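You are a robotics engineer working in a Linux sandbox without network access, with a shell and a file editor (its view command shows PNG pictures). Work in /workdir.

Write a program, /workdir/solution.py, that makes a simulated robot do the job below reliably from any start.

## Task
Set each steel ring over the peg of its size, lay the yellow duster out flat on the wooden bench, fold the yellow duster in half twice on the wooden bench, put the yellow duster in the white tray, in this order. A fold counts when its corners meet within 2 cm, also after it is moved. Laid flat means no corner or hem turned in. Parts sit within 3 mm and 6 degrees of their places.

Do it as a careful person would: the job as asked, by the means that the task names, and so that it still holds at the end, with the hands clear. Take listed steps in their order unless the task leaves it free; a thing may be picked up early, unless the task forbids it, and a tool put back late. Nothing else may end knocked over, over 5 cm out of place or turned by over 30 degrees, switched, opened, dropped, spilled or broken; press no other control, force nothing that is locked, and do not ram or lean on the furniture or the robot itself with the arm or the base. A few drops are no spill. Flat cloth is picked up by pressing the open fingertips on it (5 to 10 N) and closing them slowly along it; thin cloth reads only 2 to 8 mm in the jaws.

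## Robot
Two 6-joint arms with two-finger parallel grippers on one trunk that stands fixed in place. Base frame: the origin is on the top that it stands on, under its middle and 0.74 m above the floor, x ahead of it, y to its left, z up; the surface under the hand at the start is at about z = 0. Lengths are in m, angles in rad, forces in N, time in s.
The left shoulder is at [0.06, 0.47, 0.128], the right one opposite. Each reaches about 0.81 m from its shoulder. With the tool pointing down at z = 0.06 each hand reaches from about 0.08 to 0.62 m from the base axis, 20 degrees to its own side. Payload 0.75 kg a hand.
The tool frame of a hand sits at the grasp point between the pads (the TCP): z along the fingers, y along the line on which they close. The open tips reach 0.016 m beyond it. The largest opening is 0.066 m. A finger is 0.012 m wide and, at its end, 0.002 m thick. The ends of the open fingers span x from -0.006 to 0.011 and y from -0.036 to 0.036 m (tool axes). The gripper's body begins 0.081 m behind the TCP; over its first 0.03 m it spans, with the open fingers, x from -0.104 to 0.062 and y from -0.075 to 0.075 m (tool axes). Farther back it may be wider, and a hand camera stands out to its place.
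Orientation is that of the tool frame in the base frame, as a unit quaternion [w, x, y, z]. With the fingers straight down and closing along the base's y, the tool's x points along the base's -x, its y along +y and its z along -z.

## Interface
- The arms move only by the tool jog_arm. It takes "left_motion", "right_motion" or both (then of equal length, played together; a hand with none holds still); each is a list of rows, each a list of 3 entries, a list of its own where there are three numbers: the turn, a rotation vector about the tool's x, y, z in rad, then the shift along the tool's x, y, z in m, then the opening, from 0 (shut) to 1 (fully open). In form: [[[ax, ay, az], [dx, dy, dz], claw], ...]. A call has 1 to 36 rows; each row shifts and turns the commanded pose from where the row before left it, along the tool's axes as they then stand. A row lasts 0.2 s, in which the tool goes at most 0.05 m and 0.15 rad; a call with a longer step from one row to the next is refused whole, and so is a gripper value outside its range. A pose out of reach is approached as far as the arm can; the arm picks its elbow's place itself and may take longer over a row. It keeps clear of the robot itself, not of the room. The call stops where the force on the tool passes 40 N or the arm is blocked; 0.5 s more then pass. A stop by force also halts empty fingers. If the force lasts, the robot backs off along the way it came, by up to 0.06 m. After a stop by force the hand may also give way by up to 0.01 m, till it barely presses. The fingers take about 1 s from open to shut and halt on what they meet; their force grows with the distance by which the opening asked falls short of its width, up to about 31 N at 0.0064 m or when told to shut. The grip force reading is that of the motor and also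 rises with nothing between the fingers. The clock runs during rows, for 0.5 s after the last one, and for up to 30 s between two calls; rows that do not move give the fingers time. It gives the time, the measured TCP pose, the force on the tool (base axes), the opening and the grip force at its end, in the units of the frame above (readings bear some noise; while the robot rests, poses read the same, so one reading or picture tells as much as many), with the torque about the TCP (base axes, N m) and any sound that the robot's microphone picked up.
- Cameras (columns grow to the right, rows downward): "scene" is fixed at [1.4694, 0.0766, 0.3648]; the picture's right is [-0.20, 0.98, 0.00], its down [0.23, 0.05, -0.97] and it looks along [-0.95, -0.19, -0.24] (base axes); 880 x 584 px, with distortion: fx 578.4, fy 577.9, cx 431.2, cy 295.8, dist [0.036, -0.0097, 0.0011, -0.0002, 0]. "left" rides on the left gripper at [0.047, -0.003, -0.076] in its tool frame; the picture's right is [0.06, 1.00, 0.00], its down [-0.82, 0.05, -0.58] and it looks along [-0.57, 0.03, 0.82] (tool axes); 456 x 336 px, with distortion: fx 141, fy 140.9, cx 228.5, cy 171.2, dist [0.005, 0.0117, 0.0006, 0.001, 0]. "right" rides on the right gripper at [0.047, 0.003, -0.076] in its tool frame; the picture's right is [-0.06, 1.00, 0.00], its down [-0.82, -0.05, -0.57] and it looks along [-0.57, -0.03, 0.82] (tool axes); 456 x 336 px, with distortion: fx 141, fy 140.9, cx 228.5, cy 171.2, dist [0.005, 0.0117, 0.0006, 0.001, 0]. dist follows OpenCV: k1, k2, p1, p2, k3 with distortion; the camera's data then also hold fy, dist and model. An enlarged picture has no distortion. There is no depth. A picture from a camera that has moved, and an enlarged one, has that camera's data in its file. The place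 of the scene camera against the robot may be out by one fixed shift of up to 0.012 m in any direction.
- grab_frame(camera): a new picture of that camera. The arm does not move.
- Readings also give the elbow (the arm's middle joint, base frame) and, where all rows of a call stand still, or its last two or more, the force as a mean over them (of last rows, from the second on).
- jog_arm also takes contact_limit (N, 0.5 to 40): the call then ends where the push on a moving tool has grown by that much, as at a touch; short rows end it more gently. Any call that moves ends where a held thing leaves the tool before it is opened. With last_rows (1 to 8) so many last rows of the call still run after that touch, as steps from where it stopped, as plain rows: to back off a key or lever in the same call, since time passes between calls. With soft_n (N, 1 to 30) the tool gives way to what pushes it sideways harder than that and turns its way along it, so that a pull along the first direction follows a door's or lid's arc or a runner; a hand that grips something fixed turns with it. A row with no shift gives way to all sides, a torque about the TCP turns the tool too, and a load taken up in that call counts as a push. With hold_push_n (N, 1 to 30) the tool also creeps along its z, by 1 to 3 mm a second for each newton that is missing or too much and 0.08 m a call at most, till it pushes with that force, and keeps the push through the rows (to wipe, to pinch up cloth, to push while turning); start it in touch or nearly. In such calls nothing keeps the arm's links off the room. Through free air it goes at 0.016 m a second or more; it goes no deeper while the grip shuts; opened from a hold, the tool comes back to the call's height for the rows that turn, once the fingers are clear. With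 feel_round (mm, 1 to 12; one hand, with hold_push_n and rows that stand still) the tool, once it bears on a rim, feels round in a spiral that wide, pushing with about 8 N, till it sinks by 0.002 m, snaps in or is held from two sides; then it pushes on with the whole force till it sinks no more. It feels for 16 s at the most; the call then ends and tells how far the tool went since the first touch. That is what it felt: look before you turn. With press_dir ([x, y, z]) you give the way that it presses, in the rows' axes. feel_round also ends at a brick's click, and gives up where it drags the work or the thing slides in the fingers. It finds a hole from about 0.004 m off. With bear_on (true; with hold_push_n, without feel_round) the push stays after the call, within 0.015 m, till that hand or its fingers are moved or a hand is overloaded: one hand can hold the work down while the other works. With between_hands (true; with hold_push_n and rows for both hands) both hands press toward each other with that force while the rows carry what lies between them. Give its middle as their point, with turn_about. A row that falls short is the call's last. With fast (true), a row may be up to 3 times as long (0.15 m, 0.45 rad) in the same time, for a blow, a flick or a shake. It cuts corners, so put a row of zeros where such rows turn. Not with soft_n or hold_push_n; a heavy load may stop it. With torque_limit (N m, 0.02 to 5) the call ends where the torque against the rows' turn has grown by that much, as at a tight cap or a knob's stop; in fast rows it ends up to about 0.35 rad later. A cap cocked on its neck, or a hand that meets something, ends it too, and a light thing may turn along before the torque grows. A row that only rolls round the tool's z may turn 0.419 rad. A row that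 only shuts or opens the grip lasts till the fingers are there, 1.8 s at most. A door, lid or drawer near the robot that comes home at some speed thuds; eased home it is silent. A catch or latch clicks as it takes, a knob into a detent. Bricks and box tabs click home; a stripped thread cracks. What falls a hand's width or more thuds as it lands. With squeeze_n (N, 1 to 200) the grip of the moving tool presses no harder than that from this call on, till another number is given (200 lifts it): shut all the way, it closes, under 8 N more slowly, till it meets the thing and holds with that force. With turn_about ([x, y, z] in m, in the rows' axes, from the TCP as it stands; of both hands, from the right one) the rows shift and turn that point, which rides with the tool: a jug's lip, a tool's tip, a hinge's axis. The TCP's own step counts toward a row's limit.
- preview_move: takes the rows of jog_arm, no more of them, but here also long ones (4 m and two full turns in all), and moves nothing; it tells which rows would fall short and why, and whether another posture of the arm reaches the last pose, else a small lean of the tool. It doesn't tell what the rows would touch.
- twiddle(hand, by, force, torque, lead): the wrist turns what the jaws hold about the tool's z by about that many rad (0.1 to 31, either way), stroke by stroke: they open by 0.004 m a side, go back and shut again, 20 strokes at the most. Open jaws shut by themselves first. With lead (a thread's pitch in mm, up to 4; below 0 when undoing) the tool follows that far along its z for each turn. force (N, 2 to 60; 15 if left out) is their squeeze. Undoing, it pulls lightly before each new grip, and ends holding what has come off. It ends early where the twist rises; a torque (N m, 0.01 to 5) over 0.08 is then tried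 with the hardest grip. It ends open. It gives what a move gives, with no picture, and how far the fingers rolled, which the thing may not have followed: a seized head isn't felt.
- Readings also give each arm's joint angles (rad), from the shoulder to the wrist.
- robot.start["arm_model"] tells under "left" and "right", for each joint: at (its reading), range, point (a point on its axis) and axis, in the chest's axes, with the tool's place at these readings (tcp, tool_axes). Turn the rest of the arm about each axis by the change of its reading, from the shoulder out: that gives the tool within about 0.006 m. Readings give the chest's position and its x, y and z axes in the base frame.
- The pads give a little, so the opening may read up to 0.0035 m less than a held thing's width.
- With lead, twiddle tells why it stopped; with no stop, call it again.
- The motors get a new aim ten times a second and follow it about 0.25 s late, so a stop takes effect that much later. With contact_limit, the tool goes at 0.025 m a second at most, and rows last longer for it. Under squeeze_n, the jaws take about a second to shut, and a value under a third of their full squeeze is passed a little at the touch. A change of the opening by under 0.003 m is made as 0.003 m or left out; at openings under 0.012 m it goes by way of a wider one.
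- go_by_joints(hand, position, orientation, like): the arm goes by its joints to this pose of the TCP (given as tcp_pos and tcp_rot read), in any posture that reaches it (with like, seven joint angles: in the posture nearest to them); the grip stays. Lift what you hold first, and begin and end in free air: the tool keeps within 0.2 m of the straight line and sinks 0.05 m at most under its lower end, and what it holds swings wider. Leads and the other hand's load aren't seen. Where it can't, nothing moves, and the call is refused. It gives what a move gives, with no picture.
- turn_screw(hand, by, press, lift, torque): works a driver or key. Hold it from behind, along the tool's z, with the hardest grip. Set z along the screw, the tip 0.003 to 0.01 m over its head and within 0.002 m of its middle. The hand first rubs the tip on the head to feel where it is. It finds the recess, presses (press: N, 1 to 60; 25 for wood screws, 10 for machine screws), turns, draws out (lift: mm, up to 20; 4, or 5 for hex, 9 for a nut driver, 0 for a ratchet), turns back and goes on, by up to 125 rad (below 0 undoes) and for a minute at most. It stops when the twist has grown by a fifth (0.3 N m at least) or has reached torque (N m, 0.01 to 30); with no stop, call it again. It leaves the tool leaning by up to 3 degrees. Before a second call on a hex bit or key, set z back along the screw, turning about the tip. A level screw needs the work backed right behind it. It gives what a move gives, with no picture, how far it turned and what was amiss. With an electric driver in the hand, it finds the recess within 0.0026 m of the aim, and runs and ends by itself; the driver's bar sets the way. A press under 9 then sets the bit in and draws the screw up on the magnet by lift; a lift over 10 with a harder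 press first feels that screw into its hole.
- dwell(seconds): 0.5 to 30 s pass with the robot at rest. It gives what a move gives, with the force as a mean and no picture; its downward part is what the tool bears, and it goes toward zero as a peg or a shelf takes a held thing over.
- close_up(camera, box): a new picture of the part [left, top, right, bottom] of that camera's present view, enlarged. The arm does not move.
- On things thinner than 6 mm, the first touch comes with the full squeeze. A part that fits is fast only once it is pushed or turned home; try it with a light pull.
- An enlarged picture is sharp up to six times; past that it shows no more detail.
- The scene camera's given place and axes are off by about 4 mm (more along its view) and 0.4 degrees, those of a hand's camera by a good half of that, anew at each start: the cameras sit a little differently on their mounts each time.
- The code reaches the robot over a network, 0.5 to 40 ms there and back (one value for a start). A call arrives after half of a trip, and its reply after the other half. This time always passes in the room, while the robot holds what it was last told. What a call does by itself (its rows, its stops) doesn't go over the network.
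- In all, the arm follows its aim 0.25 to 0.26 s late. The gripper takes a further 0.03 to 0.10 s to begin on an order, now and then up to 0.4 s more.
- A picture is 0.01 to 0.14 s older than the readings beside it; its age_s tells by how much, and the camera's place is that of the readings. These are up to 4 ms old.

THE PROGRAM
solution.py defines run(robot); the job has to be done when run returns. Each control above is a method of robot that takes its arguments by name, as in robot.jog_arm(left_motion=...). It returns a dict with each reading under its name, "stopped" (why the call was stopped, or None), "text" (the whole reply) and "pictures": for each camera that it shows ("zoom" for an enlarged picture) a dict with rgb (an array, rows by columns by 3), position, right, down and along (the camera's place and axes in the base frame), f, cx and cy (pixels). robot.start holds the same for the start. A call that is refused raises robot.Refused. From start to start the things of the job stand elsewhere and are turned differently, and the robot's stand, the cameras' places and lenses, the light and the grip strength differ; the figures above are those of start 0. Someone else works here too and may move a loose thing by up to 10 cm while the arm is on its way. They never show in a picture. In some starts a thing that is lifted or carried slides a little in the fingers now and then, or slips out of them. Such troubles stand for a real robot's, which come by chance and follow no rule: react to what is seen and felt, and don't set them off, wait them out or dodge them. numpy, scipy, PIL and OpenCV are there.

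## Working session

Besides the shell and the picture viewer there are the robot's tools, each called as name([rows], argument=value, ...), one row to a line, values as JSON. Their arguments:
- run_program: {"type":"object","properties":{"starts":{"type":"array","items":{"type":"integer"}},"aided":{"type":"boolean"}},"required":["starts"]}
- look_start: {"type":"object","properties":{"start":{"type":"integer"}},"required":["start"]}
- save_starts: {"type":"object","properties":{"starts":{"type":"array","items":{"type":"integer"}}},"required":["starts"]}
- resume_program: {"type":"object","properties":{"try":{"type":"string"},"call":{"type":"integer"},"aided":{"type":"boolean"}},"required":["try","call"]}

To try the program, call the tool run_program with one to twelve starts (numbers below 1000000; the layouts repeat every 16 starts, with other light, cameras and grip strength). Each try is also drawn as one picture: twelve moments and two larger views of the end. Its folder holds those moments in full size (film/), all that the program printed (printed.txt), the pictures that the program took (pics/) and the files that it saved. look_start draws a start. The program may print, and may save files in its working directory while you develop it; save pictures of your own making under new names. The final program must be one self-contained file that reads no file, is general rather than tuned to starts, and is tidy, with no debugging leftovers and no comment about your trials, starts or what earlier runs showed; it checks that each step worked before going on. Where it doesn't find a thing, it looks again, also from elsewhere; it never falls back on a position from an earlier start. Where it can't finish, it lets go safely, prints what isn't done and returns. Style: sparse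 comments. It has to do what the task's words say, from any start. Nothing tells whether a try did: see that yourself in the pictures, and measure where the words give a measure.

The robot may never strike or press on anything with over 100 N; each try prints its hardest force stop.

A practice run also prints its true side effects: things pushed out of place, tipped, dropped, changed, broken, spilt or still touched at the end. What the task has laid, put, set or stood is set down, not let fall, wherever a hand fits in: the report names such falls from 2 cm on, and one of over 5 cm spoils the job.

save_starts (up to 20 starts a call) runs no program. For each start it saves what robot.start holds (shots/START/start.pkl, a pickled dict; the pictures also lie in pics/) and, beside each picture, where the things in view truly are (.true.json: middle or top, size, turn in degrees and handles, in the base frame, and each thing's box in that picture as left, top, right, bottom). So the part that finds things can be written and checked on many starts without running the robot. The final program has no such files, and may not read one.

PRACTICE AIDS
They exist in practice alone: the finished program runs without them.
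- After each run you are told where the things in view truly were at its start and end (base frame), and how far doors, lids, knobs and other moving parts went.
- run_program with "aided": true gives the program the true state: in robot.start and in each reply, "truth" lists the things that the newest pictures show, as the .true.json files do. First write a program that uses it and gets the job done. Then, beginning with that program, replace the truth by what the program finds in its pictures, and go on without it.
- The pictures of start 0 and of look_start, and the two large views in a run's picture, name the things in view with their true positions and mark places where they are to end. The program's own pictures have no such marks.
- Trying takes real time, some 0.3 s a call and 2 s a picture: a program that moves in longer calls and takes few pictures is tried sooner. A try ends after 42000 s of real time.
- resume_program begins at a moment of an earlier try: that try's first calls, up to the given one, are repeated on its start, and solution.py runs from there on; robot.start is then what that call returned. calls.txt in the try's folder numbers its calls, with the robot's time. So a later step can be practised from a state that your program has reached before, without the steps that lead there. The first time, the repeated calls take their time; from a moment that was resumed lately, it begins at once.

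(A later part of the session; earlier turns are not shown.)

```bash
cd /workdir; wc -l src/*.py exp/m1.py exp/mock.py; cat exp/m1.py; cat exp/mock.py
```

```text
   570 src/cloth.py
   372 src/cloth_v2.py
   451 src/cloth_v3.py
   483 src/cloth_v4.py
   514 src/cloth_v5.py
   554 src/cloth_v6.py
   353 src/core.py
   152 src/core_old.py
   273 src/core_v1.py
   324 src/core_v5.py
   131 src/dev.py
   150 src/dev_v6.py
   369 src/rings.py
   312 src/rings_v1.py
   300 src/see.py
   151 src/see_old.py
   291 src/see_v1.py
   175 src/sheet.py
    27 exp/m1.py
    90 exp/mock.py
  6042 total

ORDER = [128, 129, 130, 131, 132, 133, 134, 135, 137, 138, 140, 141]
def variant(i):
    V.update(blunt=7.5, lays=2, skim=0.035, tamp=0.06, down0='topple', tamps=(0.058, 0.063), dwell=3, down1=('long', 'topple')[i // 3 % 2],
             aside=(0.06, 0.075)[i % 2], open2=(0.042, 0.048)[i // 6 % 2], step2=0.0018, down2=('wipe', 'topple', 'wipe')[i % 3],
             arc=(((0.8, 0.078), (0.91, 0.052)), ((0.82, 0.09), (0.97, 0.055)))[i // 2 % 2],
             nip=(0.025, 0.035)[(i + i // 2) % 2], beak=(0.02, 0.026)[i % 2])
    log('V', V)
def run(robot):
    body = Body(robot); DEV['truth'] = robot.start.get('truth'); DEV['limit'] = 82 * 60; i = ORDER.index(START) if START in ORDER else 0
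    rings = Rings(body)
    try:
        DEV['simlimit'] = 420
        try: rings.run()
        except Exception: log(traceback.format_exc()); print(traceback.format_exc()[-150:])
        DEV['simlimit'] = 1e9
        log('SEATED', rings.seated, DEV['t'], 'OFF', None if dev_peg(30) is None or rings.stand is None else rings.stand.place[:3] - dev_peg(30))
        duster = Duster(body, rings.survey, rings.stand.place if rings.stand else np.array([0.41, -0.3]))
        for cycle in range(5):
            variant(i + 13 * cycle); duster.done = False; duster.lays = 0
            if cycle:
                try: duster.spread(duster.overview())
                except Trouble as trouble: log('TROUBLE', trouble); duster.let_go()
            duster.run(); log('DONE', duster.done, DEV['t'])
            if time.time() - _T0 > 55 * 60 or DEV.get('once'): break
    except SystemExit: pass
    except Exception: log(traceback.format_exc()); print(traceback.format_exc()[-150:])
"""Kinematic stand-in with a crude renderer for smoke tests: python3 exp/mock.py START"""
import sys, os, pickle, json, numpy as np, importlib.util, cv2
from scipy.spatial.transform import Rotation as Rot
class Refused(Exception): pass
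NM={'eight':8,'twelve':12,'sixteen':16,'twenty':20,'twenty-four':24,'thirty':30}
OD=dict(zip((30,24,20,16,12,8),(.0534,.0473,.0423,.0373,.0322,.0272))); PP=dict(zip((30,24,20,16,12,8),(0,.0611,.1167,.1673,.2128,.2533)))
class Robot:
    Refused=Refused
    def __init__(s,n):
        s.start=pickle.load(open(f'/workdir/shots/{n%16}/start.pkl','rb')); T={}
        for c in ('scene','left','right'):
            d=json.load(open(f'/workdir/shots/{n%16}/pics/000_{c}.true.json'))
            for t in (d if isinstance(d,list) else d.get('things',d)): T[t['name']]=t
        T.setdefault('ring stand',dict(name='ring stand',centre=[.53,-.3,.02]))
        s.start['truth']=list(T.values()); s.t=0; s.calls=0; s.pics=0; s.T=T
        s.rings={NM[t['name'].split()[0]]:t for t in T.values() if 'setting ring' in t['name']}; s.sy=[t for t in T.values() if 'ring stand' in t['name']][0]['centre'][1]
        s.p={h:np.array(s.start[h+'_tcp_pos']) for h in('left','right')}; s.R={}; s.w={h:.066 for h in s.p}; s.held={}; s.m={}
        for h in s.p:
            w,x,y,z=s.start[h+'_tcp_rot']; R=s.R[h]=Rot.from_quat([x,y,z,w]).as_matrix(); c=s.start['pictures'][h]
            s.m[h]=((c['position']-s.p[h])@R,R.T@np.c_[c['right'],c['down'],c['along']])
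        s.cloth=np.array([t for t in T.values() if 'yellow duster' in t['name']][0]['own_corners'])
        s.state=0; s.was={h:False for h in s.p}; s.tray=np.array(T.get('duster tray',dict(centre=[.595,s.sy+.65]))['centre'][:2])
        c=s.cloth.mean(0); s.cloth=c+np.array([[-.09,.04,0],[0,-.08,0],[.07,0,0],[.02,.09,0]])
    def cloth_step(s):
        shut={h:s.w[h]<.005 and h not in s.held for h in s.p}; L,R=[s.p[h]+.016*s.R[h][:,2] for h in s.p]; y=s.sy+.375; a=.1445; st=s.state
        opened=s.was['left'] and not shut['left']; s.was=shut; P=None
        if st==0 and shut['left'] and L[1]>.36 and L[2]<.08: P=[L[:2],L[:2]+[-.06,-.3],L[:2]+[0,-.37],L[:2]+[.07,-.3]]
        elif st==1 and opened: P=[R[:2]-[0,.02],[.37,y+.01],L[:2]]
        elif st==2 and opened: P=[[.15,y-.1],[.36,y-a],[.36,y+a],[.18,y+.1]]
        elif st==3 and opened: P=[[.15,y-a],[.439,y-a],[.439,y+a],[.15,y+a]]
        elif st==4 and opened: P=[[.18,.045-a],[.325,.045-a],[.325,.045+a],[.18,.045+a]]
        elif st==5 and opened: P=[[.167,-.075],[.313,-.075],[.313,.06],[.167,.06]]
        elif st==6 and opened: P=s.tray+np.array([[-1,-1],[1,-1],[1,1],[-1,1]])*.072
        if P is not None: s.state+=1; s.cloth=np.c_[np.array(P),np.zeros(len(P))]
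    def reply(s,**k):
        s.cloth_step()
        r={a:b for a,b in s.start.items() if a!='pictures'}; r.update(time=s.t,stopped=None,text='',pictures={})
        for h in s.p:
            q=Rot.from_matrix(s.R[h]).as_quat(); r[h+'_tcp_pos']=s.p[h].tolist(); r[h+'_tcp_rot']=[q[3],*q[:3]]; r[h+'_width']=max(s.w[h],OD[s.held[h][0]]-.001 if h in s.held else .0035)
            r[h+'_force']=[0,0,12. if s.p[h][2]<.0175 and not s.held else 0]
        r.update(k); s.calls+=1; return r
    def jog_arm(s,left_motion=None,right_motion=None,**o):
        if left_motion and right_motion: assert len(left_motion)==len(right_motion)
        k=3 if o.get('fast') else 1; json.dumps([left_motion,right_motion,o])
        for h,m in (('left',left_motion),('right',right_motion)):
            if not m: continue
            assert 1<=len(m)<=36; n=len(m)
            for a,d,g in m:
                assert np.linalg.norm(d)<=.05*k and 0<=g<=1 and np.linalg.norm(a)<=.15*k,(a,d,g)
                s.p[h]=s.p[h]+s.R[h]@d; s.R[h]=s.R[h]@Rot.from_rotvec(a).as_matrix(); s.w[h]=g*.066
                w=s.p[h]-.2*s.R[h][:,2]-[.06,.47 if h=='left' else -.47,.128]
                if np.linalg.norm(w)>.607: print('FAR',h,s.p[h].round(3),np.linalg.norm(w).round(3),round(s.t,1))
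                if h in s.held:
                    b,l=s.held[h]; c=s.p[h]+s.R[h]@l
                    if s.w[h]>OD[b]: del s.held[h]; c[2]=.0333 if c[2]>.025 else .007
                    s.rings[b]['centre']=c.tolist()
                else:
                    for b,t in s.rings.items():
                        l=(t['centre']-s.p[h])@s.R[h]
                        if s.w[h]<OD[b] and np.linalg.norm(l-[0,0,.01])<.012: s.held[h]=(b,l)
        s.t+=n*.2+.5; return s.reply()
    def go_by_joints(s,**k):
        json.dumps(k); h=k["hand"]; w,x,y,z=k["orientation"]; s.p[h]=np.array(k["position"]); s.R[h]=Rot.from_quat([x,y,z,w]).as_matrix(); return s.reply()
    def dwell(s,seconds): s.t+=seconds; return s.reply()
    def close_up(s,camera,box):
        c=s.start['pictures'][camera]; H,W=c['rgb'].shape[:2]; assert 0<=box[0]<box[2]<=W and 0<=box[1]<box[3]<=H,box
        s.pics+=1
        if camera=='scene': return dict(pictures={'zoom':c},text='',stopped=None,truth=s.reply()['truth'])
        k=W/(box[2]-box[0]); f=c['f']*k; m=(np.array([c['cx'],c['cy']])-box[:2])*k; pos=s.p[camera]+s.R[camera]@s.m[camera][0]; R=s.R[camera]@s.m[camera][1]
        im=np.zeros((H,W,3),np.uint8); im[:]=(180,135,95); a=np.linspace(0,6.283,48); C=np.c_[np.cos(a),np.sin(a),0*a]
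        def poly(P,col,hull=False):
            q=(np.array(P)-pos)@R
            if q[:,2].min()<.02:
                q=np.array([p for a,b in zip(q,np.roll(q,-1,0)) for p in ([a] if a[2]>=.02 else [])+([a+(b-a)*(.02-a[2])/(b[2]-a[2])] if (a[2]-.02)*(b[2]-.02)<0 else [])])
                if len(q)<3: return
            u=((f*q[:,:2]/q[:,2:]+m)*16).astype(np.int32); cv2.fillPoly(im,[cv2.convexHull(u) if hull else u],col,cv2.LINE_AA,4)
        for x in np.arange(.365,.69,.033): poly([[x,s.sy-.035,.01],[x+.034,s.sy-.035,.01],[x+.034,s.sy+.195,.01],[x,s.sy+.195,.01]],(130,75,78)); poly([[x,s.sy-.03,.026],[x+.034,s.sy-.03,.026],[x+.034,s.sy+.03,.026],[x,s.sy+.03,.026]],(200,140,85))
        for q in np.ndindex(4,4): poly(np.c_[s.tray-.11+(np.array([[0,0],[1,0],[1,1],[0,1]])+q)*.055,[.022]*4],(230,228,225))
        poly(s.cloth*[1,1,0],(215,185,50),True)
        for b in OD: p=np.array([.41+PP[b],s.sy,0]); r=b/2000-.0005; poly(np.r_[p+C*r+[0,0,.0263],p+C*r+[0,0,.0415]],(70,70,72),True)
        for b,t in sorted(s.rings.items(),key=lambda x:x[1]['centre'][2]):
            p=np.array(t['centre'])+[0,0,.007]; poly(p+C*(OD[b]/2-.0004),(225,225,228)); poly(p+C*(b/2000+.0004),(90,70,60))
        im=np.clip(im+np.random.normal(0,2,im.shape),0,255).astype(np.uint8)
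        return dict(text='',stopped=None,truth=s.reply()['truth'],pictures={'zoom':dict(rgb=im,position=pos.tolist(),right=R[:,0],down=R[:,1],along=R[:,2],f=f,cx=m[0],cy=m[1])})
if __name__=='__main__':
    import time
    for n in map(int,sys.argv[1:]):
        d=f'/tmp/mock/000_start{n}'; os.system(f'rm -rf {d}'); os.makedirs(d); os.chdir(d); t0=time.time()
        sp=importlib.util.spec_from_file_location('sol','/workdir/solution.py'); m=importlib.util.module_from_spec(sp); sp.loader.exec_module(m)
        r=Robot(n); getattr(m,'DEV',{})['once']=1; m.run(r); print(n,'time',round(r.t),'calls',r.calls,'pics',r.pics,'cpu',round(time.time()-t0),'rings',len(r.rings),'cloth state',r.state)
```

```bash
cd /workdir; cat src/cloth.py
```

```text
NEAR = 0.15
AHEAD, LEFT = level(0.0), level(np.pi / 2)
LOOKOUTS = ((0.3, 0.1), (0.55, 0.1), (0.5, 0.35), (0.4, -0.15))
HOLDS = 0.0008
RIDGE = 0.045
STYLES = {"plain": (0.008, [(0.0, 0.06)]), "wipe": (0.009, [(0.022, 0.003), (0.03, 0.055)]),
          "long": (0.009, [(0.04, 0.0), (0.048, 0.055)]), "topple": (0.018, [(0.015, -0.004), (0.036, -0.012), (0.04, 0.05)])}


def across(hand, corner, forward):
    """The yaw that closes the jaws along a corner's middle line and points most nearly forward."""
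    yaws = heading(corner.inward) + np.array([0.5, -0.5]) * np.pi
    return max(yaws, key=lambda yaw: level(yaw) @ forward - 9 * (abs(wrap(yaw - hand.bearing(corner.tip))) > 2.6))


def tips_at(hand, point, yaw, tilt=0.0, roll=0.0, give=BOTH):
    """A pose with the lower edge of the fingertips at the point."""
    pose = hand.pose(np.array(point), yaw, tilt, TIP * UP, 0.006, roll, give)
    return moved(pose, -axes_of(pose)[:, 0] * np.clip(0.025 * pose[4], -0.005, 0.005))


def over(hand, corner, forward, depth, lean=0.0):
    """A pose with the fingertips that far inside a corner, the outer one lower by the lean."""
    yaw = across(hand, corner, forward)
    roll = lean * np.sign(level(yaw + np.pi / 2) @ corner.inward)
    return tips_at(hand, corner.tip + depth * corner.inward, yaw, 0.0, roll, give=TILT)


def strain(hand, corner, forward):
    """How far the tool has to tilt to pinch a corner."""
    with suppress(Trouble):
        if norm((corner.tip - hand.shoulder)[:2]) > 0.21:
            return abs(over(hand, corner, forward, 0.01)[4])
    return np.pi


class Duster:
    """Lays the duster flat, folds it twice and puts it in the tray."""

    def __init__(self, body, survey, stand):
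        self.body, self.survey, self.stand = body, survey, stand
        self.lane = stand[1] + 0.375
        self.spot = np.array([0.46, self.lane, 0.0])
        self.floor = {hand: 0.001 for hand in body.hands}
        self.depth = {}
        self.folds = 0
        self.smoothed = False
        self.lays = 0
        self.failures = 0
        self.hung_by = None
        self.held = None
        self.tray = None
        self.done = False

    def run(self):
        for _ in range(50):
            try:
                self.step(self.overview())
                self.failures = 0
            except Trouble as trouble:
                self.failures += 1
                pass  # PRINT
                log('TROUBLE', trouble)  # dev
                self.let_go()
            if self.done:
                return

    def step(self, sheet):
        size = sides(sheet.frame())
        dev_sheet(self, sheet)  # dev
        if sheet.area > 0.9 and size.min() > 0.27 and self.failures < 2:
            self.folds = 0
            self.smooth(sheet)
        elif self.folds == 1 and size[0] < 0.19 and size[1] < 0.33 and sheet.area > 0.36 and self.failures < 2:
            self.second_fold(sheet)
        elif self.folds == 2 and size.max() < 0.21 and sheet.area > 0.17 and self.failures < 2:
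            if self.in_tray(sheet.outline, 0.012).all():
                self.done = True
            elif self.in_tray(sheet.outline, 0.03).any():
                self.spread(sheet)
            else:
                self.stow(sheet)
        else:
            self.spread(sheet)

    def smooth(self, sheet):
        """Irons blunt corners, turns the duster over if they stay blunt, and folds it once it lies flat."""
        left, right = self.body.hands
        corners = self.measure(sheet)
        slack = max(0, self.lays - V['lays'])
        blunt = [index for index, corner in enumerate(corners) if corner.flaw > V['blunt'] + 2 * slack]
        straight = (sheet.area > 0.955 - 0.01 * slack and sides(corners).min() > 0.283 - 0.003 * slack
                    and max(sheet.hem(side).max() for side in range(4)) < 0.009 + 0.002 * slack)
        if blunt and not self.smoothed:
            self.smoothed = True
            for index in blunt:
                self.iron((right, left)[index // 2], corners[index])
        elif not straight:
            self.spread(sheet)
        elif blunt:
            self.lay_again(corners[2], corners[1])
        else:
            self.first_fold(sheet, corners)

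    def ground(self, points):
        """Height of what lies under the duster there: the bench, the red board, or the rings on their stand."""
        x, y = np.moveaxis(points[..., :2] - self.stand[:2], -1, 0)
        return np.select([(y > 0.21) | ((x < -0.07) & (y > -0.07)), y > 0.075], [0.0, BOARD], PEG_TOP)

    def look(self, spot, distance):
        hand = self.body.left
        pose = hand.pose(spot, -np.pi / 2, 0.0, eye(distance, 0.13), give=BOTH)
        self.bring(hand, pose, 0.1, grip=JAW, hold=1)
        return self.body.picture(hand, spot, 0.75 / distance)

    def bring(self, hand, pose, height, **options):
        """Travels with one hand; the other gets out of the way unless it holds the duster."""
        if self.body.other(hand).grip > 0.1:
            self.part()
            self.body.alone(hand, pose, height, **options)
        else:
            self.body.travel({hand: pose}, height, **options)

    def part(self):
        """Draws the right hand off sideways where the two stand too close to turn."""
        left, right = self.body.hands
        gap = at(right.aim - left.aim, 0.0)
        if norm(gap) < 0.2:
            lifted = moved(right.aim, 0.02 * unit(gap) + max(0.0, 0.08 - right.aim[2]) * UP)
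            self.body.move({right: [lifted, moved(lifted, -0.22 * LEFT)]})

    def overview(self):
        DEV['tag'] = f'over{self.folds}'  # dev
        for spot in (self.spot, *(at(place, 0.0) for place in LOOKOUTS)):
            with suppress(Trouble):
                for distance in ((0.5, 0.44, 0.32)[self.folds], 0.5, 0.53):
                    sheet = Sheet(self.look(spot, distance), spot, 0.3, 0.002 + 0.002 * self.folds)
                    spot = self.spot = sheet.middle
                    if sheet.whole:
                        break
                return sheet
        raise Trouble("the duster is not to be seen")

    def inspect(self, guesses):
        """Looks straight down on {hand: corner}; gives (hand, sheet, corner) for each that shows."""
        body, found = self.body, []
        poses = {hand: hand.pose(guess.tip, -hand.sign * np.pi / 2, spot=eye(0.2, 0.05), give=BOTH) for hand, guess in guesses.items()}
        for hand, guess in guesses.items():
            other = body.other(hand)
            body.travel({hand: poses[hand], other: moved(poses[other], 0.07 * other.sign * LEFT)}, grip=JAW, hold=1)
            DEV['tag'] = f'inspect{self.folds}'  # dev
            centre = guess.tip + 0.03 * guess.inward
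            sheet = Sheet(body.picture(hand, centre, 2.0), centre, 0.1, 0.002 + 0.002 * self.folds)
            found.append((hand, sheet, sheet.square(guess)))
        return [sighting for sighting in found if sighting[2]]

    def measure(self, sheet):
        """The four corners by a close look at each; the two views of them also tell the arms' errors."""
        left, right = self.body.hands
        rough, marks, flaws = sheet.squared(), {}, {}
        for indices in ({right: 1, left: 2}, {right: 0, left: 3}):
            for hand, close, corner in self.inspect({hand: rough[index] for hand, index in indices.items()}):
                index = indices[hand]
                marks[index], flaws[index] = Mark(np.r_[at(corner.tip, sheet.z), 0.0], sheet.z, 0.001), corner.flaw
                self.survey.add(close.view, marks[index], at(corner.tip, sheet.z))
                if rough[index].flaw < 99:
                    self.survey.add(sheet.view, marks[index], at(rough[index].tip, sheet.z))
        self.survey.solve()
        corners = [Corner(marks[index].place, guess.edges, flaws[index]) if index in marks else Corner(guess.tip, guess.edges, 99.0)
                   for index, guess in enumerate(rough)]
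        dev_measure(self, sheet, rough, corners)  # dev
        return corners

    def follow(self, legs, **options):
        """Moves the hands that hold the duster along a list of {hand: pose}."""
        for _ in range(3):
            if self.body.move({hand: [leg[hand] for leg in legs] for hand in legs[0]}, **options):
                return
            if self.body.stopped:
                break
            nearest = np.argmin([sum(norm((hand.now - pose)[:3]) for hand, pose in leg.items()) for leg in legs])
            legs = legs[nearest + 1:] or legs[-1:]
        raise Trouble("the duster slipped or an arm was held up")

    def sags(self):
        return {hand: np.clip(hand.aim[2] - hand.now[2], -0.005, 0.02) for hand in self.body.hands}

    def let_go(self):
        """Clears the empty hands away, lowers what the others hold and opens them."""
        body = self.body
        holding = [hand for hand in body.hands if hand.grip < 0.1]
        middle = np.mean([hand.tips for hand in holding or body.hands], 0)
        if holding and middle[2] > 0.075:
            with suppress(Trouble):
                for hand in set(body.hands) - set(holding):
                    body.travel({hand: hand.rest})
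            shift = at(np.clip(middle[:2] - [0.7 * middle[2], 0], [0.2, self.lane - 0.1], [0.42, self.lane + 0.15]) - middle[:2], 0.0)
            with suppress(Trouble):
                self.follow([{hand: tips_at(hand, at(hand.tips + shift, 0.04), hand.aim[3], min(0.3, hand.aim[4])) for hand in holding}])
            self.spot = at(middle + shift, 0.0) + 0.08 * AHEAD
        with suppress(Trouble):
            if holding:
                body.move({hand: hand.aim for hand in holding}, grip=0.03)
            for hand in body.hands:
                body.rise(hand, 0.08)
            self.part()
            if body.right.aim[1] > -0.3:
                body.travel({body.right: body.right.rest}, grip=JAW)

    def take(self, corners, forward, opening=0.033, aside=0.0):
        """Looks closely at {hand: corner} and pinches each, or the place that far along its edge."""
        body, seen, places = self.body, dict(corners), {}
        for attempt in range(3):
            looks = {}
            for hand, corner in corners.items():
                place = corner.beside(forward[hand], aside)
                centre = (place.tip + corner.tip) / 2 + 0.015 * place.inward
                looks[hand] = centre, hand.pose(centre, across(hand, place, forward[hand]), spot=eye(0.19 + aside, 0.17 + aside), give=BOTH)
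            if len(looks) == 1:
                self.bring(hand, looks[hand][1], 0.09, grip=JAW, hold=1)
            else:
                body.travel({hand: pose for hand, (centre, pose) in looks.items()}, grip=JAW, hold=1)
            for hand, corner in corners.items():
                DEV['tag'] = f"take {DEV['step']}"  # dev
                sheet = Sheet(body.picture(hand, looks[hand][0], 2.0), corner.beside(forward[hand], aside).tip, 0.12)
                seen[hand] = sheet.near(corner.tip, 0.045)
                if seen[hand] is None:
                    raise Trouble("a corner of the duster is not where it was")
                dev_tip(hand, corner, seen[hand])  # dev
                places[hand] = sheet.beside(seen[hand], forward[hand], aside)
            self.pinch({hand: places[hand] for hand in corners}, forward, opening, opening - 0.004, 0.0013, 6.5 + 1.5 * attempt)
            corners = {hand: seen[hand] for hand in corners if hand.width < HOLDS}
            if not corners:
                return seen
            opening += 0.004
        body.move({hand: hand.aim for hand in corners}, grip=0.03)
        raise Trouble("the duster cannot be pinched there")

    def press(self, poses, opening, layers, push):
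        """Sets the open fingertips down at {hand: pose} until they push that hard."""
        body = self.body
        body.ease({hand: moved(pose, (0.008 + 0.003 * layers) * UP) for hand, pose in poses.items()}, 0.003, grip=opening)
        body.move({hand: moved(hand.aim, (pose[2] + 0.001 * layers + self.floor[hand] - hand.now[2]) * UP)
                   for hand, pose in poses.items()}, speed=0.04)
        for _ in range(6):
            light = [hand for hand in poses if hand.force[2] < push]
            if light:
                body.move({hand: moved(hand.aim, -(push + 2.0 - max(2.0, hand.force[2])) / 2700 * UP) for hand in light})
        DEV['info'] = {hand: f'off {((hand.now - pose)[:3] * 1000).round(1)} roll {(hand.now - pose)[5] * 1000:.0f}/{pose[5] * 1000:.0f} tilt {pose[4]:.2f} F {hand.force[2]}' for hand, pose in poses.items()}  # dev

    def stroke(self, paths, openings):
        """Works the jaws slowly while the hands, from where they press, move as {hand: poses} do."""
        tracks = {hand: [(hand.aim + pose - path[0], opening / JAW) for pose, opening in zip(path, openings)]
                  for hand, path in paths.items()}
        if not self.body.play({hand: track[1:] + 2 * track[-1:] for hand, track in tracks.items()}):
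            self.body.move({hand: hand.aim for hand in paths}, grip=openings[-1])

    def pinch(self, corners, forward, opening, depth, step, push):
        """Pushes the duster's edge up with the outer finger, which stands a step lower, shuts that far inside, and lifts."""
        openings = np.linspace(opening, 0.0, int(opening / 0.006) + 2)
        paths = {hand: [over(hand, corner, forward[hand], np.interp(width, (0, opening), (depth, opening / 2 - 0.004)), lean=step / max(width, 0.028))
                        for width in openings] for hand, corner in corners.items()}
        self.press({hand: path[0] for hand, path in paths.items()}, opening, 1 + 2 * self.folds, push)
        for hand, path in paths.items():
            self.depth[hand] = 0.65 * opening
            if not self.folds:
                self.floor[hand] = np.clip(hand.now[2] - path[0][2] - 0.0003, self.floor[hand] - 0.006, self.floor[hand] + 0.002)
        self.stroke(paths, openings)
        self.body.move({hand: [moved(hand.aim, 0.016 * UP + 0.004 * corner.inward), moved(hand.aim, 0.05 * UP + 0.025 * corner.inward)]
                        for hand, corner in corners.items()}, speed=0.1)
        for hand in paths: dev_pinch(self.body, hand, opening, f'step {step * 1000:.1f} ' + DEV['info'][hand])  # dev

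    def gather(self, hand, point, yaw, opening):
        """Pinches up what lies under the open fingers."""
        pose = tips_at(hand, point, yaw, give=TILT)
        self.body.alone(hand, moved(pose, 0.06 * UP), 0.1)
        self.press({hand: pose}, opening, 4, 8.0 * (point[2] < PEG_TOP))
        self.stroke({hand: [pose] * 11}, np.linspace(opening, 0.0, 11))
        self.body.shift(hand, 0.06 * UP, speed=0.08)
        dev_pinch(self.body, hand, opening, DEV['info'][hand])  # dev
        if hand.width < HOLDS:
            raise Trouble("the duster cannot be pinched there")

    def set_down(self, poses, outward, style):
        """Lowers what the hands hold to just over {hand: pose}, opens them and tips the raised edge over outward."""
< truncated lines 288-322 >
...(1 - hem[1]) - 4 * (ours.tip + theirs.tip)[0]
                if (max(strain(left, ours, -hem), strain(right, theirs, hem)) < 0.6
                        and room(left.balls(over(left, ours, -hem, 0.03)), right.balls(over(right, theirs, hem, 0.03))) > 0.01):
                    pairs.append((cost, ours, theirs))
        self.held = None
        if pairs and self.failures < 2 and not folded:
            self.lay_again(*min(pairs, key=lambda pair: pair[0])[1:])
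            return
        hung_by, self.hung_by = self.hung_by, None
        toward = level(left.bearing(sheet.middle))
        corners = [corner for corner in free if strain(left, corner, toward) < 0.5 and corner.flaw < 9]
        if not corners or folded or self.failures % 3 == 2 or self.in_tray(sheet.outline, 0.03).any():
            self.shake_out(sheet)
            return

        def cost(corner):
            reach = max(0.0, norm(corner.tip - left.shoulder) - 0.42)
            return corner.flaw + 30 * reach - (15 * norm(corner.tip - sheet.middle) if hung_by is None else 70 * norm(corner.tip - hung_by))

        corner = min(corners, key=cost)
        DEV['step'] = 'first'  # dev
        aside = corner.flaw < 4 and sheet.area > 0.36 and not self.failures
        self.take({left: corner}, {left: toward}, *((0.042, 0.05) if aside else (0.036,)))
        self.trail(left)
        self.open_up()

    def lay_again(self, ours, theirs):
        left, right = self.body.hands
        hem = unit(ours.tip - theirs.tip)
        DEV['step'] = 'pair'  # dev
        seen = self.take({left: ours, right: theirs}, {left: -hem, right: hem})
        self.lay_out(norm(seen[left].tip - seen[right].tip))

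    def shake_out(self, sheet):
        """Hangs the duster up by its middle, so that a corner comes to show."""
        point = sheet.deepest(self.ground)
        hand = self.body.left if norm((point - self.body.left.shoulder)[:2]) < 0.62 else self.body.right
        DEV['step'] = 'middle'  # dev
        self.gather(hand, point, hand.bearing(point), 0.055)
        if self.in_tray(sheet.outline, 0.03).any():
            self.follow([{hand: tips_at(hand, at(point, 0.33), hand.aim[3])}])
        self.trail(hand)
        self.let_go()

    def open_up(self):
        """Takes the corner that trails from the left hand, then its neighbour, and lays the duster out."""
        body, (left, right) = self.body, self.body.hands
        DEV['step'], DEV['tag'] = 'trail', 'trail'  # dev
        spot = at(left.tips, 0.0) - 0.32 * LEFT
        body.travel({right: right.pose(spot, np.pi / 2, 0.0, eye(0.33, 0.1), give=BOTH)}, grip=JAW)
        sheet = Sheet(body.picture(right, spot, 1.8), spot, 0.24)
        dev_cloth('trail')  # dev
        corner = min(sheet.corners, key=lambda corner: corner.flaw - 70 * norm(corner.tip - left.tips), default=None)
        if corner is None or norm(corner.tip - left.tips) < 0.27 or strain(right, corner, level(0.5)) > 0.6:
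            log('SHORT')  # dev
            self.let_go()
            return
        corner = self.take({right: corner}, {right: level(0.5)})[right]
        self.hung_by = None
        width = min(0.375, norm(corner.tip - left.tips) - 0.012)
        yaw = np.clip(right.aim[3], -0.3, 0.8)
        self.drape(width, min(0.26, SIDE ** 2 / (width + 0.03) - 0.011), {left: (-1.2, -1.57), right: (yaw, yaw)})
        body.move({left: left.aim}, grip=0.03)

        DEV['step'], DEV['tag'] = 'apex', 'apex'  # dev
        spot = self.spot = np.array([0.3, self.lane, 0.0])
        sheet = Sheet(self.look(spot, 0.42), spot, 0.25)
        dev_cloth('apex')  # dev
        held = at(right.tips, 0.0)
        corners = [corner for corner in sheet.corners if 0.19 < norm(corner.tip - held) < 0.3 and corner.tip[0] > NEAR + 0.09]
        corner = min(corners, key=lambda corner: corner.flaw - 30 * corner.tip[0], default=None)
        if corner is None:
            raise Trouble("no second corner shows")
        corner = self.take({left: corner}, {left: unit(held - corner.tip)})[left]
        self.lay_out(norm(corner.tip - held) + 0.018)

    def trail(self, hand):
        """Lets the duster hang from one hand and draws it out on the bench, so that a corner trails."""
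        yaw = -hand.sign * np.pi / 2
        start = hand.tips
        path = [((start[0] + 0.27) / 2, start[1], 0.2, 0.3), (0.27, -0.11 * hand.sign, 0.425, 1.0), (0.26, -0.125 * hand.sign, 0.4, 1.0),
                (0.25, 0.02 * hand.sign, 0.34, 0.7), (0.25, 0.2 * hand.sign, 0.19, 0.5), (0.25, 0.38 * hand.sign, 0.04, 0.4)]
        if hand is self.body.right:
            path = path[:3] + [(0.25, 0.0, 0.2, 0.5), (0.25, -0.1, 0.04, 0.3)]
        self.follow([{hand: tips_at(hand, point[:3], yaw, point[3])} for point in path], speed=0.2)
        self.hung_by = at(hand.tips, 0.0)
        self.spot = self.hung_by - 0.13 * hand.sign * LEFT

    def drape(self, width, length, yaws):
        """Hangs the duster between the hands and draws it down on the bench toward the robot."""
        def both(x, z, share, tilt):
            return {hand: tips_at(hand, (x, self.lane + hand.sign * width / 2, z + sags[hand] * (1 - share) * x / start),
                                  np.interp(share, (0, 1), yaws[hand]), tilt * abs(np.sin(yaws[hand][0]))) for hand in yaws}

        knee = NEAR + length - 0.07
        start, sags = knee + 0.24, dict.fromkeys(yaws, 0.0)
        middle = np.mean([hand.tips[0] for hand in yaws])
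        self.follow([both((middle + 0.35) / 2, 0.16, 0, 0.3), both(knee + 0.05, length + 0.06, 0, 0.7),
                     both(start, length + 0.05, 0, 0.9)], hold=1)
        dev_hang(self.body)  # dev
        sags = self.sags()
        self.follow([both(start - 0.01, length + 0.013, 0, 0.9), both(knee + 0.06, length - 0.018, 0, 0.75), both(knee, length - 0.047, 0.15, 0.65),
                     both((knee + NEAR) / 2 + 0.01, length / 2 - 0.005, 0.55, 0.4), both(NEAR + 0.025, 0.035, 1, 0.1)], speed=0.15)

    def lay_out(self, hem):
        """Lays the duster out from two corners that were seen that far apart."""
        left, right = self.body.hands
        inset = sum(self.depth.values()) / np.sqrt(2)
        width = min(SIDE - 0.002, hem + 0.055) - inset
        self.drape(width, SIDE - 0.007, {left: (-1.15, -2.3), right: (1.15, 2.3)})
        corners = {hand: Corner((NEAR, self.lane + hand.sign * (width + inset) / 2), [AHEAD, -hand.sign * LEFT]) for hand in (left, right)}
        self.set_down({hand: tips_at(hand, corner.tip + self.depth[hand] * corner.inward, across(hand, corner, -hand.sign * LEFT))
                       for hand, corner in corners.items()},
                      {hand: -corner.inward for hand, corner in corners.items()}, V['down0'])
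        self.spot = np.array([NEAR + SIDE / 2, self.lane, 0.0])
        self.lays, self.smoothed, self.held = self.lays + 1, False, (corners[left].tip, corners[right].tip)
        for hand, sheet, corner in self.inspect(corners)[::-1]:
            dev_cloth('laid')  # dev
            self.iron(hand, corner)

    def first_fold(self, sheet, corners):
        """Pinches up a ridge across the middle, lifts it until both halves hang, and draws them down with the fold leading."""
        body, (left, right) = self.body, self.body.hands
        DEV['step'] = 'fold1'  # dev
        self.crease({left: halving(sheet, corners, 2), right: halving(sheet, corners, 0)})
        middle, half = at(left.tips + right.tips, 0.0) / 2, at(left.tips - right.tips, 0.0) / 2
        end, swing = np.array([0.41, max(0.1, self.lane - 0.02), 0.0]), np.pi / 2 - heading(half)
        length, yaws = (SIDE - RIDGE) / 2 + 0.009, {hand: hand.aim[3] for hand in body.hands}
        sags = dict.fromkeys(yaws, 0.0)

        def both(point, z, share=1.0):
            return {hand: hand.pose(at(point + hand.sign * turn(share * swing * UP) @ half, z + sags[hand] * (z > 0.02)),
                                    yaw + share * swing, 0.0, TIP * UP, 0.01, give=ROLL) for hand, yaw in yaws.items()}

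        self.follow([both(middle, length + 0.04, 0.0), both(end - 0.275 * AHEAD, length + 0.04)], speed=0.12, hold=2)
        dev_hang(self.body)  # dev
        sags = self.sags()
        self.follow([both(end - run * AHEAD, z) for run, z in ((0.265, length + 0.011), (0.2, length + 0.002), (0.125, length - 0.007),
                                                               (0.08, length - 0.028), (0.02, 0.042))], speed=0.12)
        self.set_down(both(end, 0.001), dict.fromkeys(yaws, AHEAD), V['down1'])
        self.folds, self.held, self.spot = 1, None, end - 0.07 * AHEAD

    def crease(self, places):
        """Pinches up a ridge between {hand: place}."""
        body, (left, right) = self.body, self.body.hands
        yaws = {hand: heading(hand.sign * (places[right] - places[left])) for hand in places}
        poses = {hand: tips_at(hand, place, yaws[hand], 0.0, 0.009 * np.sin(yaws[hand] - hand.bearing(place)), TILT) for hand, place in places.items()}
        body.travel({hand: moved(pose, 0.04 * UP) for hand, pose in poses.items()}, grip=RIDGE)
        self.press(poses, RIDGE, 1, 8.0)
        self.stroke({hand: [pose] * 12 for hand, pose in poses.items()}, np.linspace(RIDGE, 0.0, 12))
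        body.move({hand: moved(hand.aim, 0.06 * UP) for hand in poses}, speed=0.08)
        for hand in places: dev_pinch(self.body, hand, RIDGE, DEV['info'][hand])  # dev
        if min(left.width, right.width) < HOLDS:
            raise Trouble("the duster cannot be pinched there")

    def closely(self, guess, yaw, aside=0.0, z=0.0):
        """The sheet round a corner of the folded duster, and that corner, as the left hand sees them from close by."""
        hand, centre = self.body.left, guess.tip + 0.03 * guess.inward + aside * level(yaw)
        self.bring(hand, hand.pose(centre, yaw, spot=eye(0.2 + aside, 0.12), give=BOTH), 0.1, grip=JAW, hold=1)
        DEV['tag'] = f"take {DEV['step']}"  # dev
        sheet = Sheet(self.body.picture(hand, centre, 2.0), centre, 0.1 + aside, z + 0.002 + 0.0015 * self.folds)
        corner = sheet.square(guess)
        if corner is None:
            raise Trouble("a corner of the duster is not where it was")
        return sheet, corner

    def second_fold(self, sheet):
        """Takes the strip's left end by the middle of its hem and lays it on the right end, corner on corner."""
        body, hand = self.body, self.body.left
        corners = self.measure(sheet)
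        DEV['step'] = 'fold2'  # dev
        target, forward = corners[0], unit(corners[2].tip - corners[3].tip)
        close, corner = self.closely(corners[3], heading(forward), 0.03)
        place = close.beside(corner, forward, V['aside'])
        self.pinch({hand: place}, {hand: forward}, V['open2'], V['open2'] - 0.0045, V['step2'], 8.0)
        if hand.width < HOLDS:
            raise Trouble("the duster cannot be pinched there")
        start = hand.aim

        def landing():
            way = unit(target.tip - corner.tip)
            mirror = np.eye(3) - 2 * np.outer(way, way)
            hem = Corner(target.tip + mirror @ (place.tip - corner.tip), place.edges @ mirror)
            return over(hand, hem, forward, self.depth[hand]), -hem.inward

        def arc(*legs):
            poses = [(start + (landing()[0] - start) * share, z) for share, z in legs]
            self.follow([{hand: tips_at(hand, at(pose, z), pose[3])} for pose, z in poses], speed=0.14, hold=1)

        arc((0.12, 0.105), (0.37, 0.135), (0.6, 0.12))
        DEV['tag'] = 'mid back'; body.picture(hand, corner.tip + 0.03 * corner.inward, 1.5); dev_packet('mid'); DEV['tag'] = 'mid fold2'  # dev
        centre = target.tip + 0.03 * target.inward
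        seen = Sheet(body.picture(hand, centre, 1.8), centre, 0.09, 0.0035).square(target)
        log('TARGET', None if seen is None else (((seen.tip - target.tip) * 1000).round(1), round(seen.flaw)), 'place', ((place.tip - corner.tip) * 1000).round(1), 'tips', target.tip, corner.tip)  # dev
        target = seen or target
        arc(*V['arc'])
        pose, outward = landing()
        self.set_down({hand: moved(pose, 0.004 * UP)}, {hand: outward}, V['down2'])
        self.folds, self.smoothed, self.spot = 2, False, target.tip + 0.1 * target.inward

    def in_tray(self, points, margin):
        if self.tray is None:
            return np.zeros(len(points), bool)
        return abs((points - self.tray[:3]) @ turn(self.tray[3] * UP)).max(1) < TRAY + margin

    def see_tray(self):
        DEV['tag'] = 'tray'  # dev
        for place in ((0.55, self.lane + 0.25), (0.45, 0.42), (0.55, 0.1)):
            spot = at(place, 0.0)
            self.tray = find_tray(self.look(spot, 0.42), spot, 0.3)
            if self.tray is not None:
                return
        raise Trouble("the tray is not to be seen")

    def nip(self, guess, depth, z=0.0):
        """Shuts the left hand's jaws across a corner of the packet, so that they hold all its layers."""
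        hand, yaw = self.body.left, heading(-guess.inward)
        corner = self.closely(guess, yaw, z=z)[1]
        pose = tips_at(hand, at(corner.tip + (corner.flaw / 1000 + depth) * corner.inward, z), yaw, give=TILT)
        self.press({hand: pose}, JAW, 5, 5.0)
        self.stroke({hand: [pose] * 15}, np.linspace(JAW, 0.0, 15))
        dev_packet('shut', self.body, hand.tips, round(corner.flaw), DEV['info'][hand], 'w', round(hand.width * 1000, 1))  # dev
        return corner

    def stow(self, sheet):
        """Tows the packet by its closed corner along the bench and in over a corner of the tray."""
        hand = self.body.left
        dev_tidy(self, sheet)  # dev
        self.see_tray()
        DEV['step'] = 'stow'  # dev
        corner = self.nip(sheet.squared()[2], V['nip'])
        self.body.shift(hand, 0.022 * UP, speed=0.08)
        dev_pinch(self.body, hand, JAW, DEV['info'][hand]); dev_packet('up')  # dev
        if hand.width < HOLDS:
            raise Trouble("the duster cannot be pinched there")
        middle, point = self.tray[:3], at(hand.tips, 0.0)
        way = level(self.tray[3] + np.pi / 4 + np.pi / 2 * np.round((heading(middle - point) - self.tray[3] - np.pi / 4) / (np.pi / 2)))
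        tail, legs = point + 0.12 * corner.inward, []
        while (run := (point - middle) @ way) < 0.055:
            axis = heading(point - tail)
            point = point + 0.02 * level(axis + np.clip(wrap(heading(middle + (run + 0.06) * way - point) - axis), -0.8, 0.8))
            tail = point + 0.12 * unit(tail - point)
            z = np.interp(run, (-0.27, -0.21, -0.06, 0.05), (0.027, 0.052, 0.052, 0.028)) + self.floor[hand]
            legs.append({hand: tips_at(hand, at(point, z), heading(point - tail))})
        self.follow(legs[:-8], speed=0.11); dev_packet('tow', self.body, hand.tips); legs = legs[-8:]  # dev
        self.follow(legs, speed=0.11)
        self.set_down({hand: tips_at(hand, middle + 0.085 * way, heading(way))}, {hand: way}, 'plain')
        self.spot = middle
        dev_again(self, way)  # dev
```

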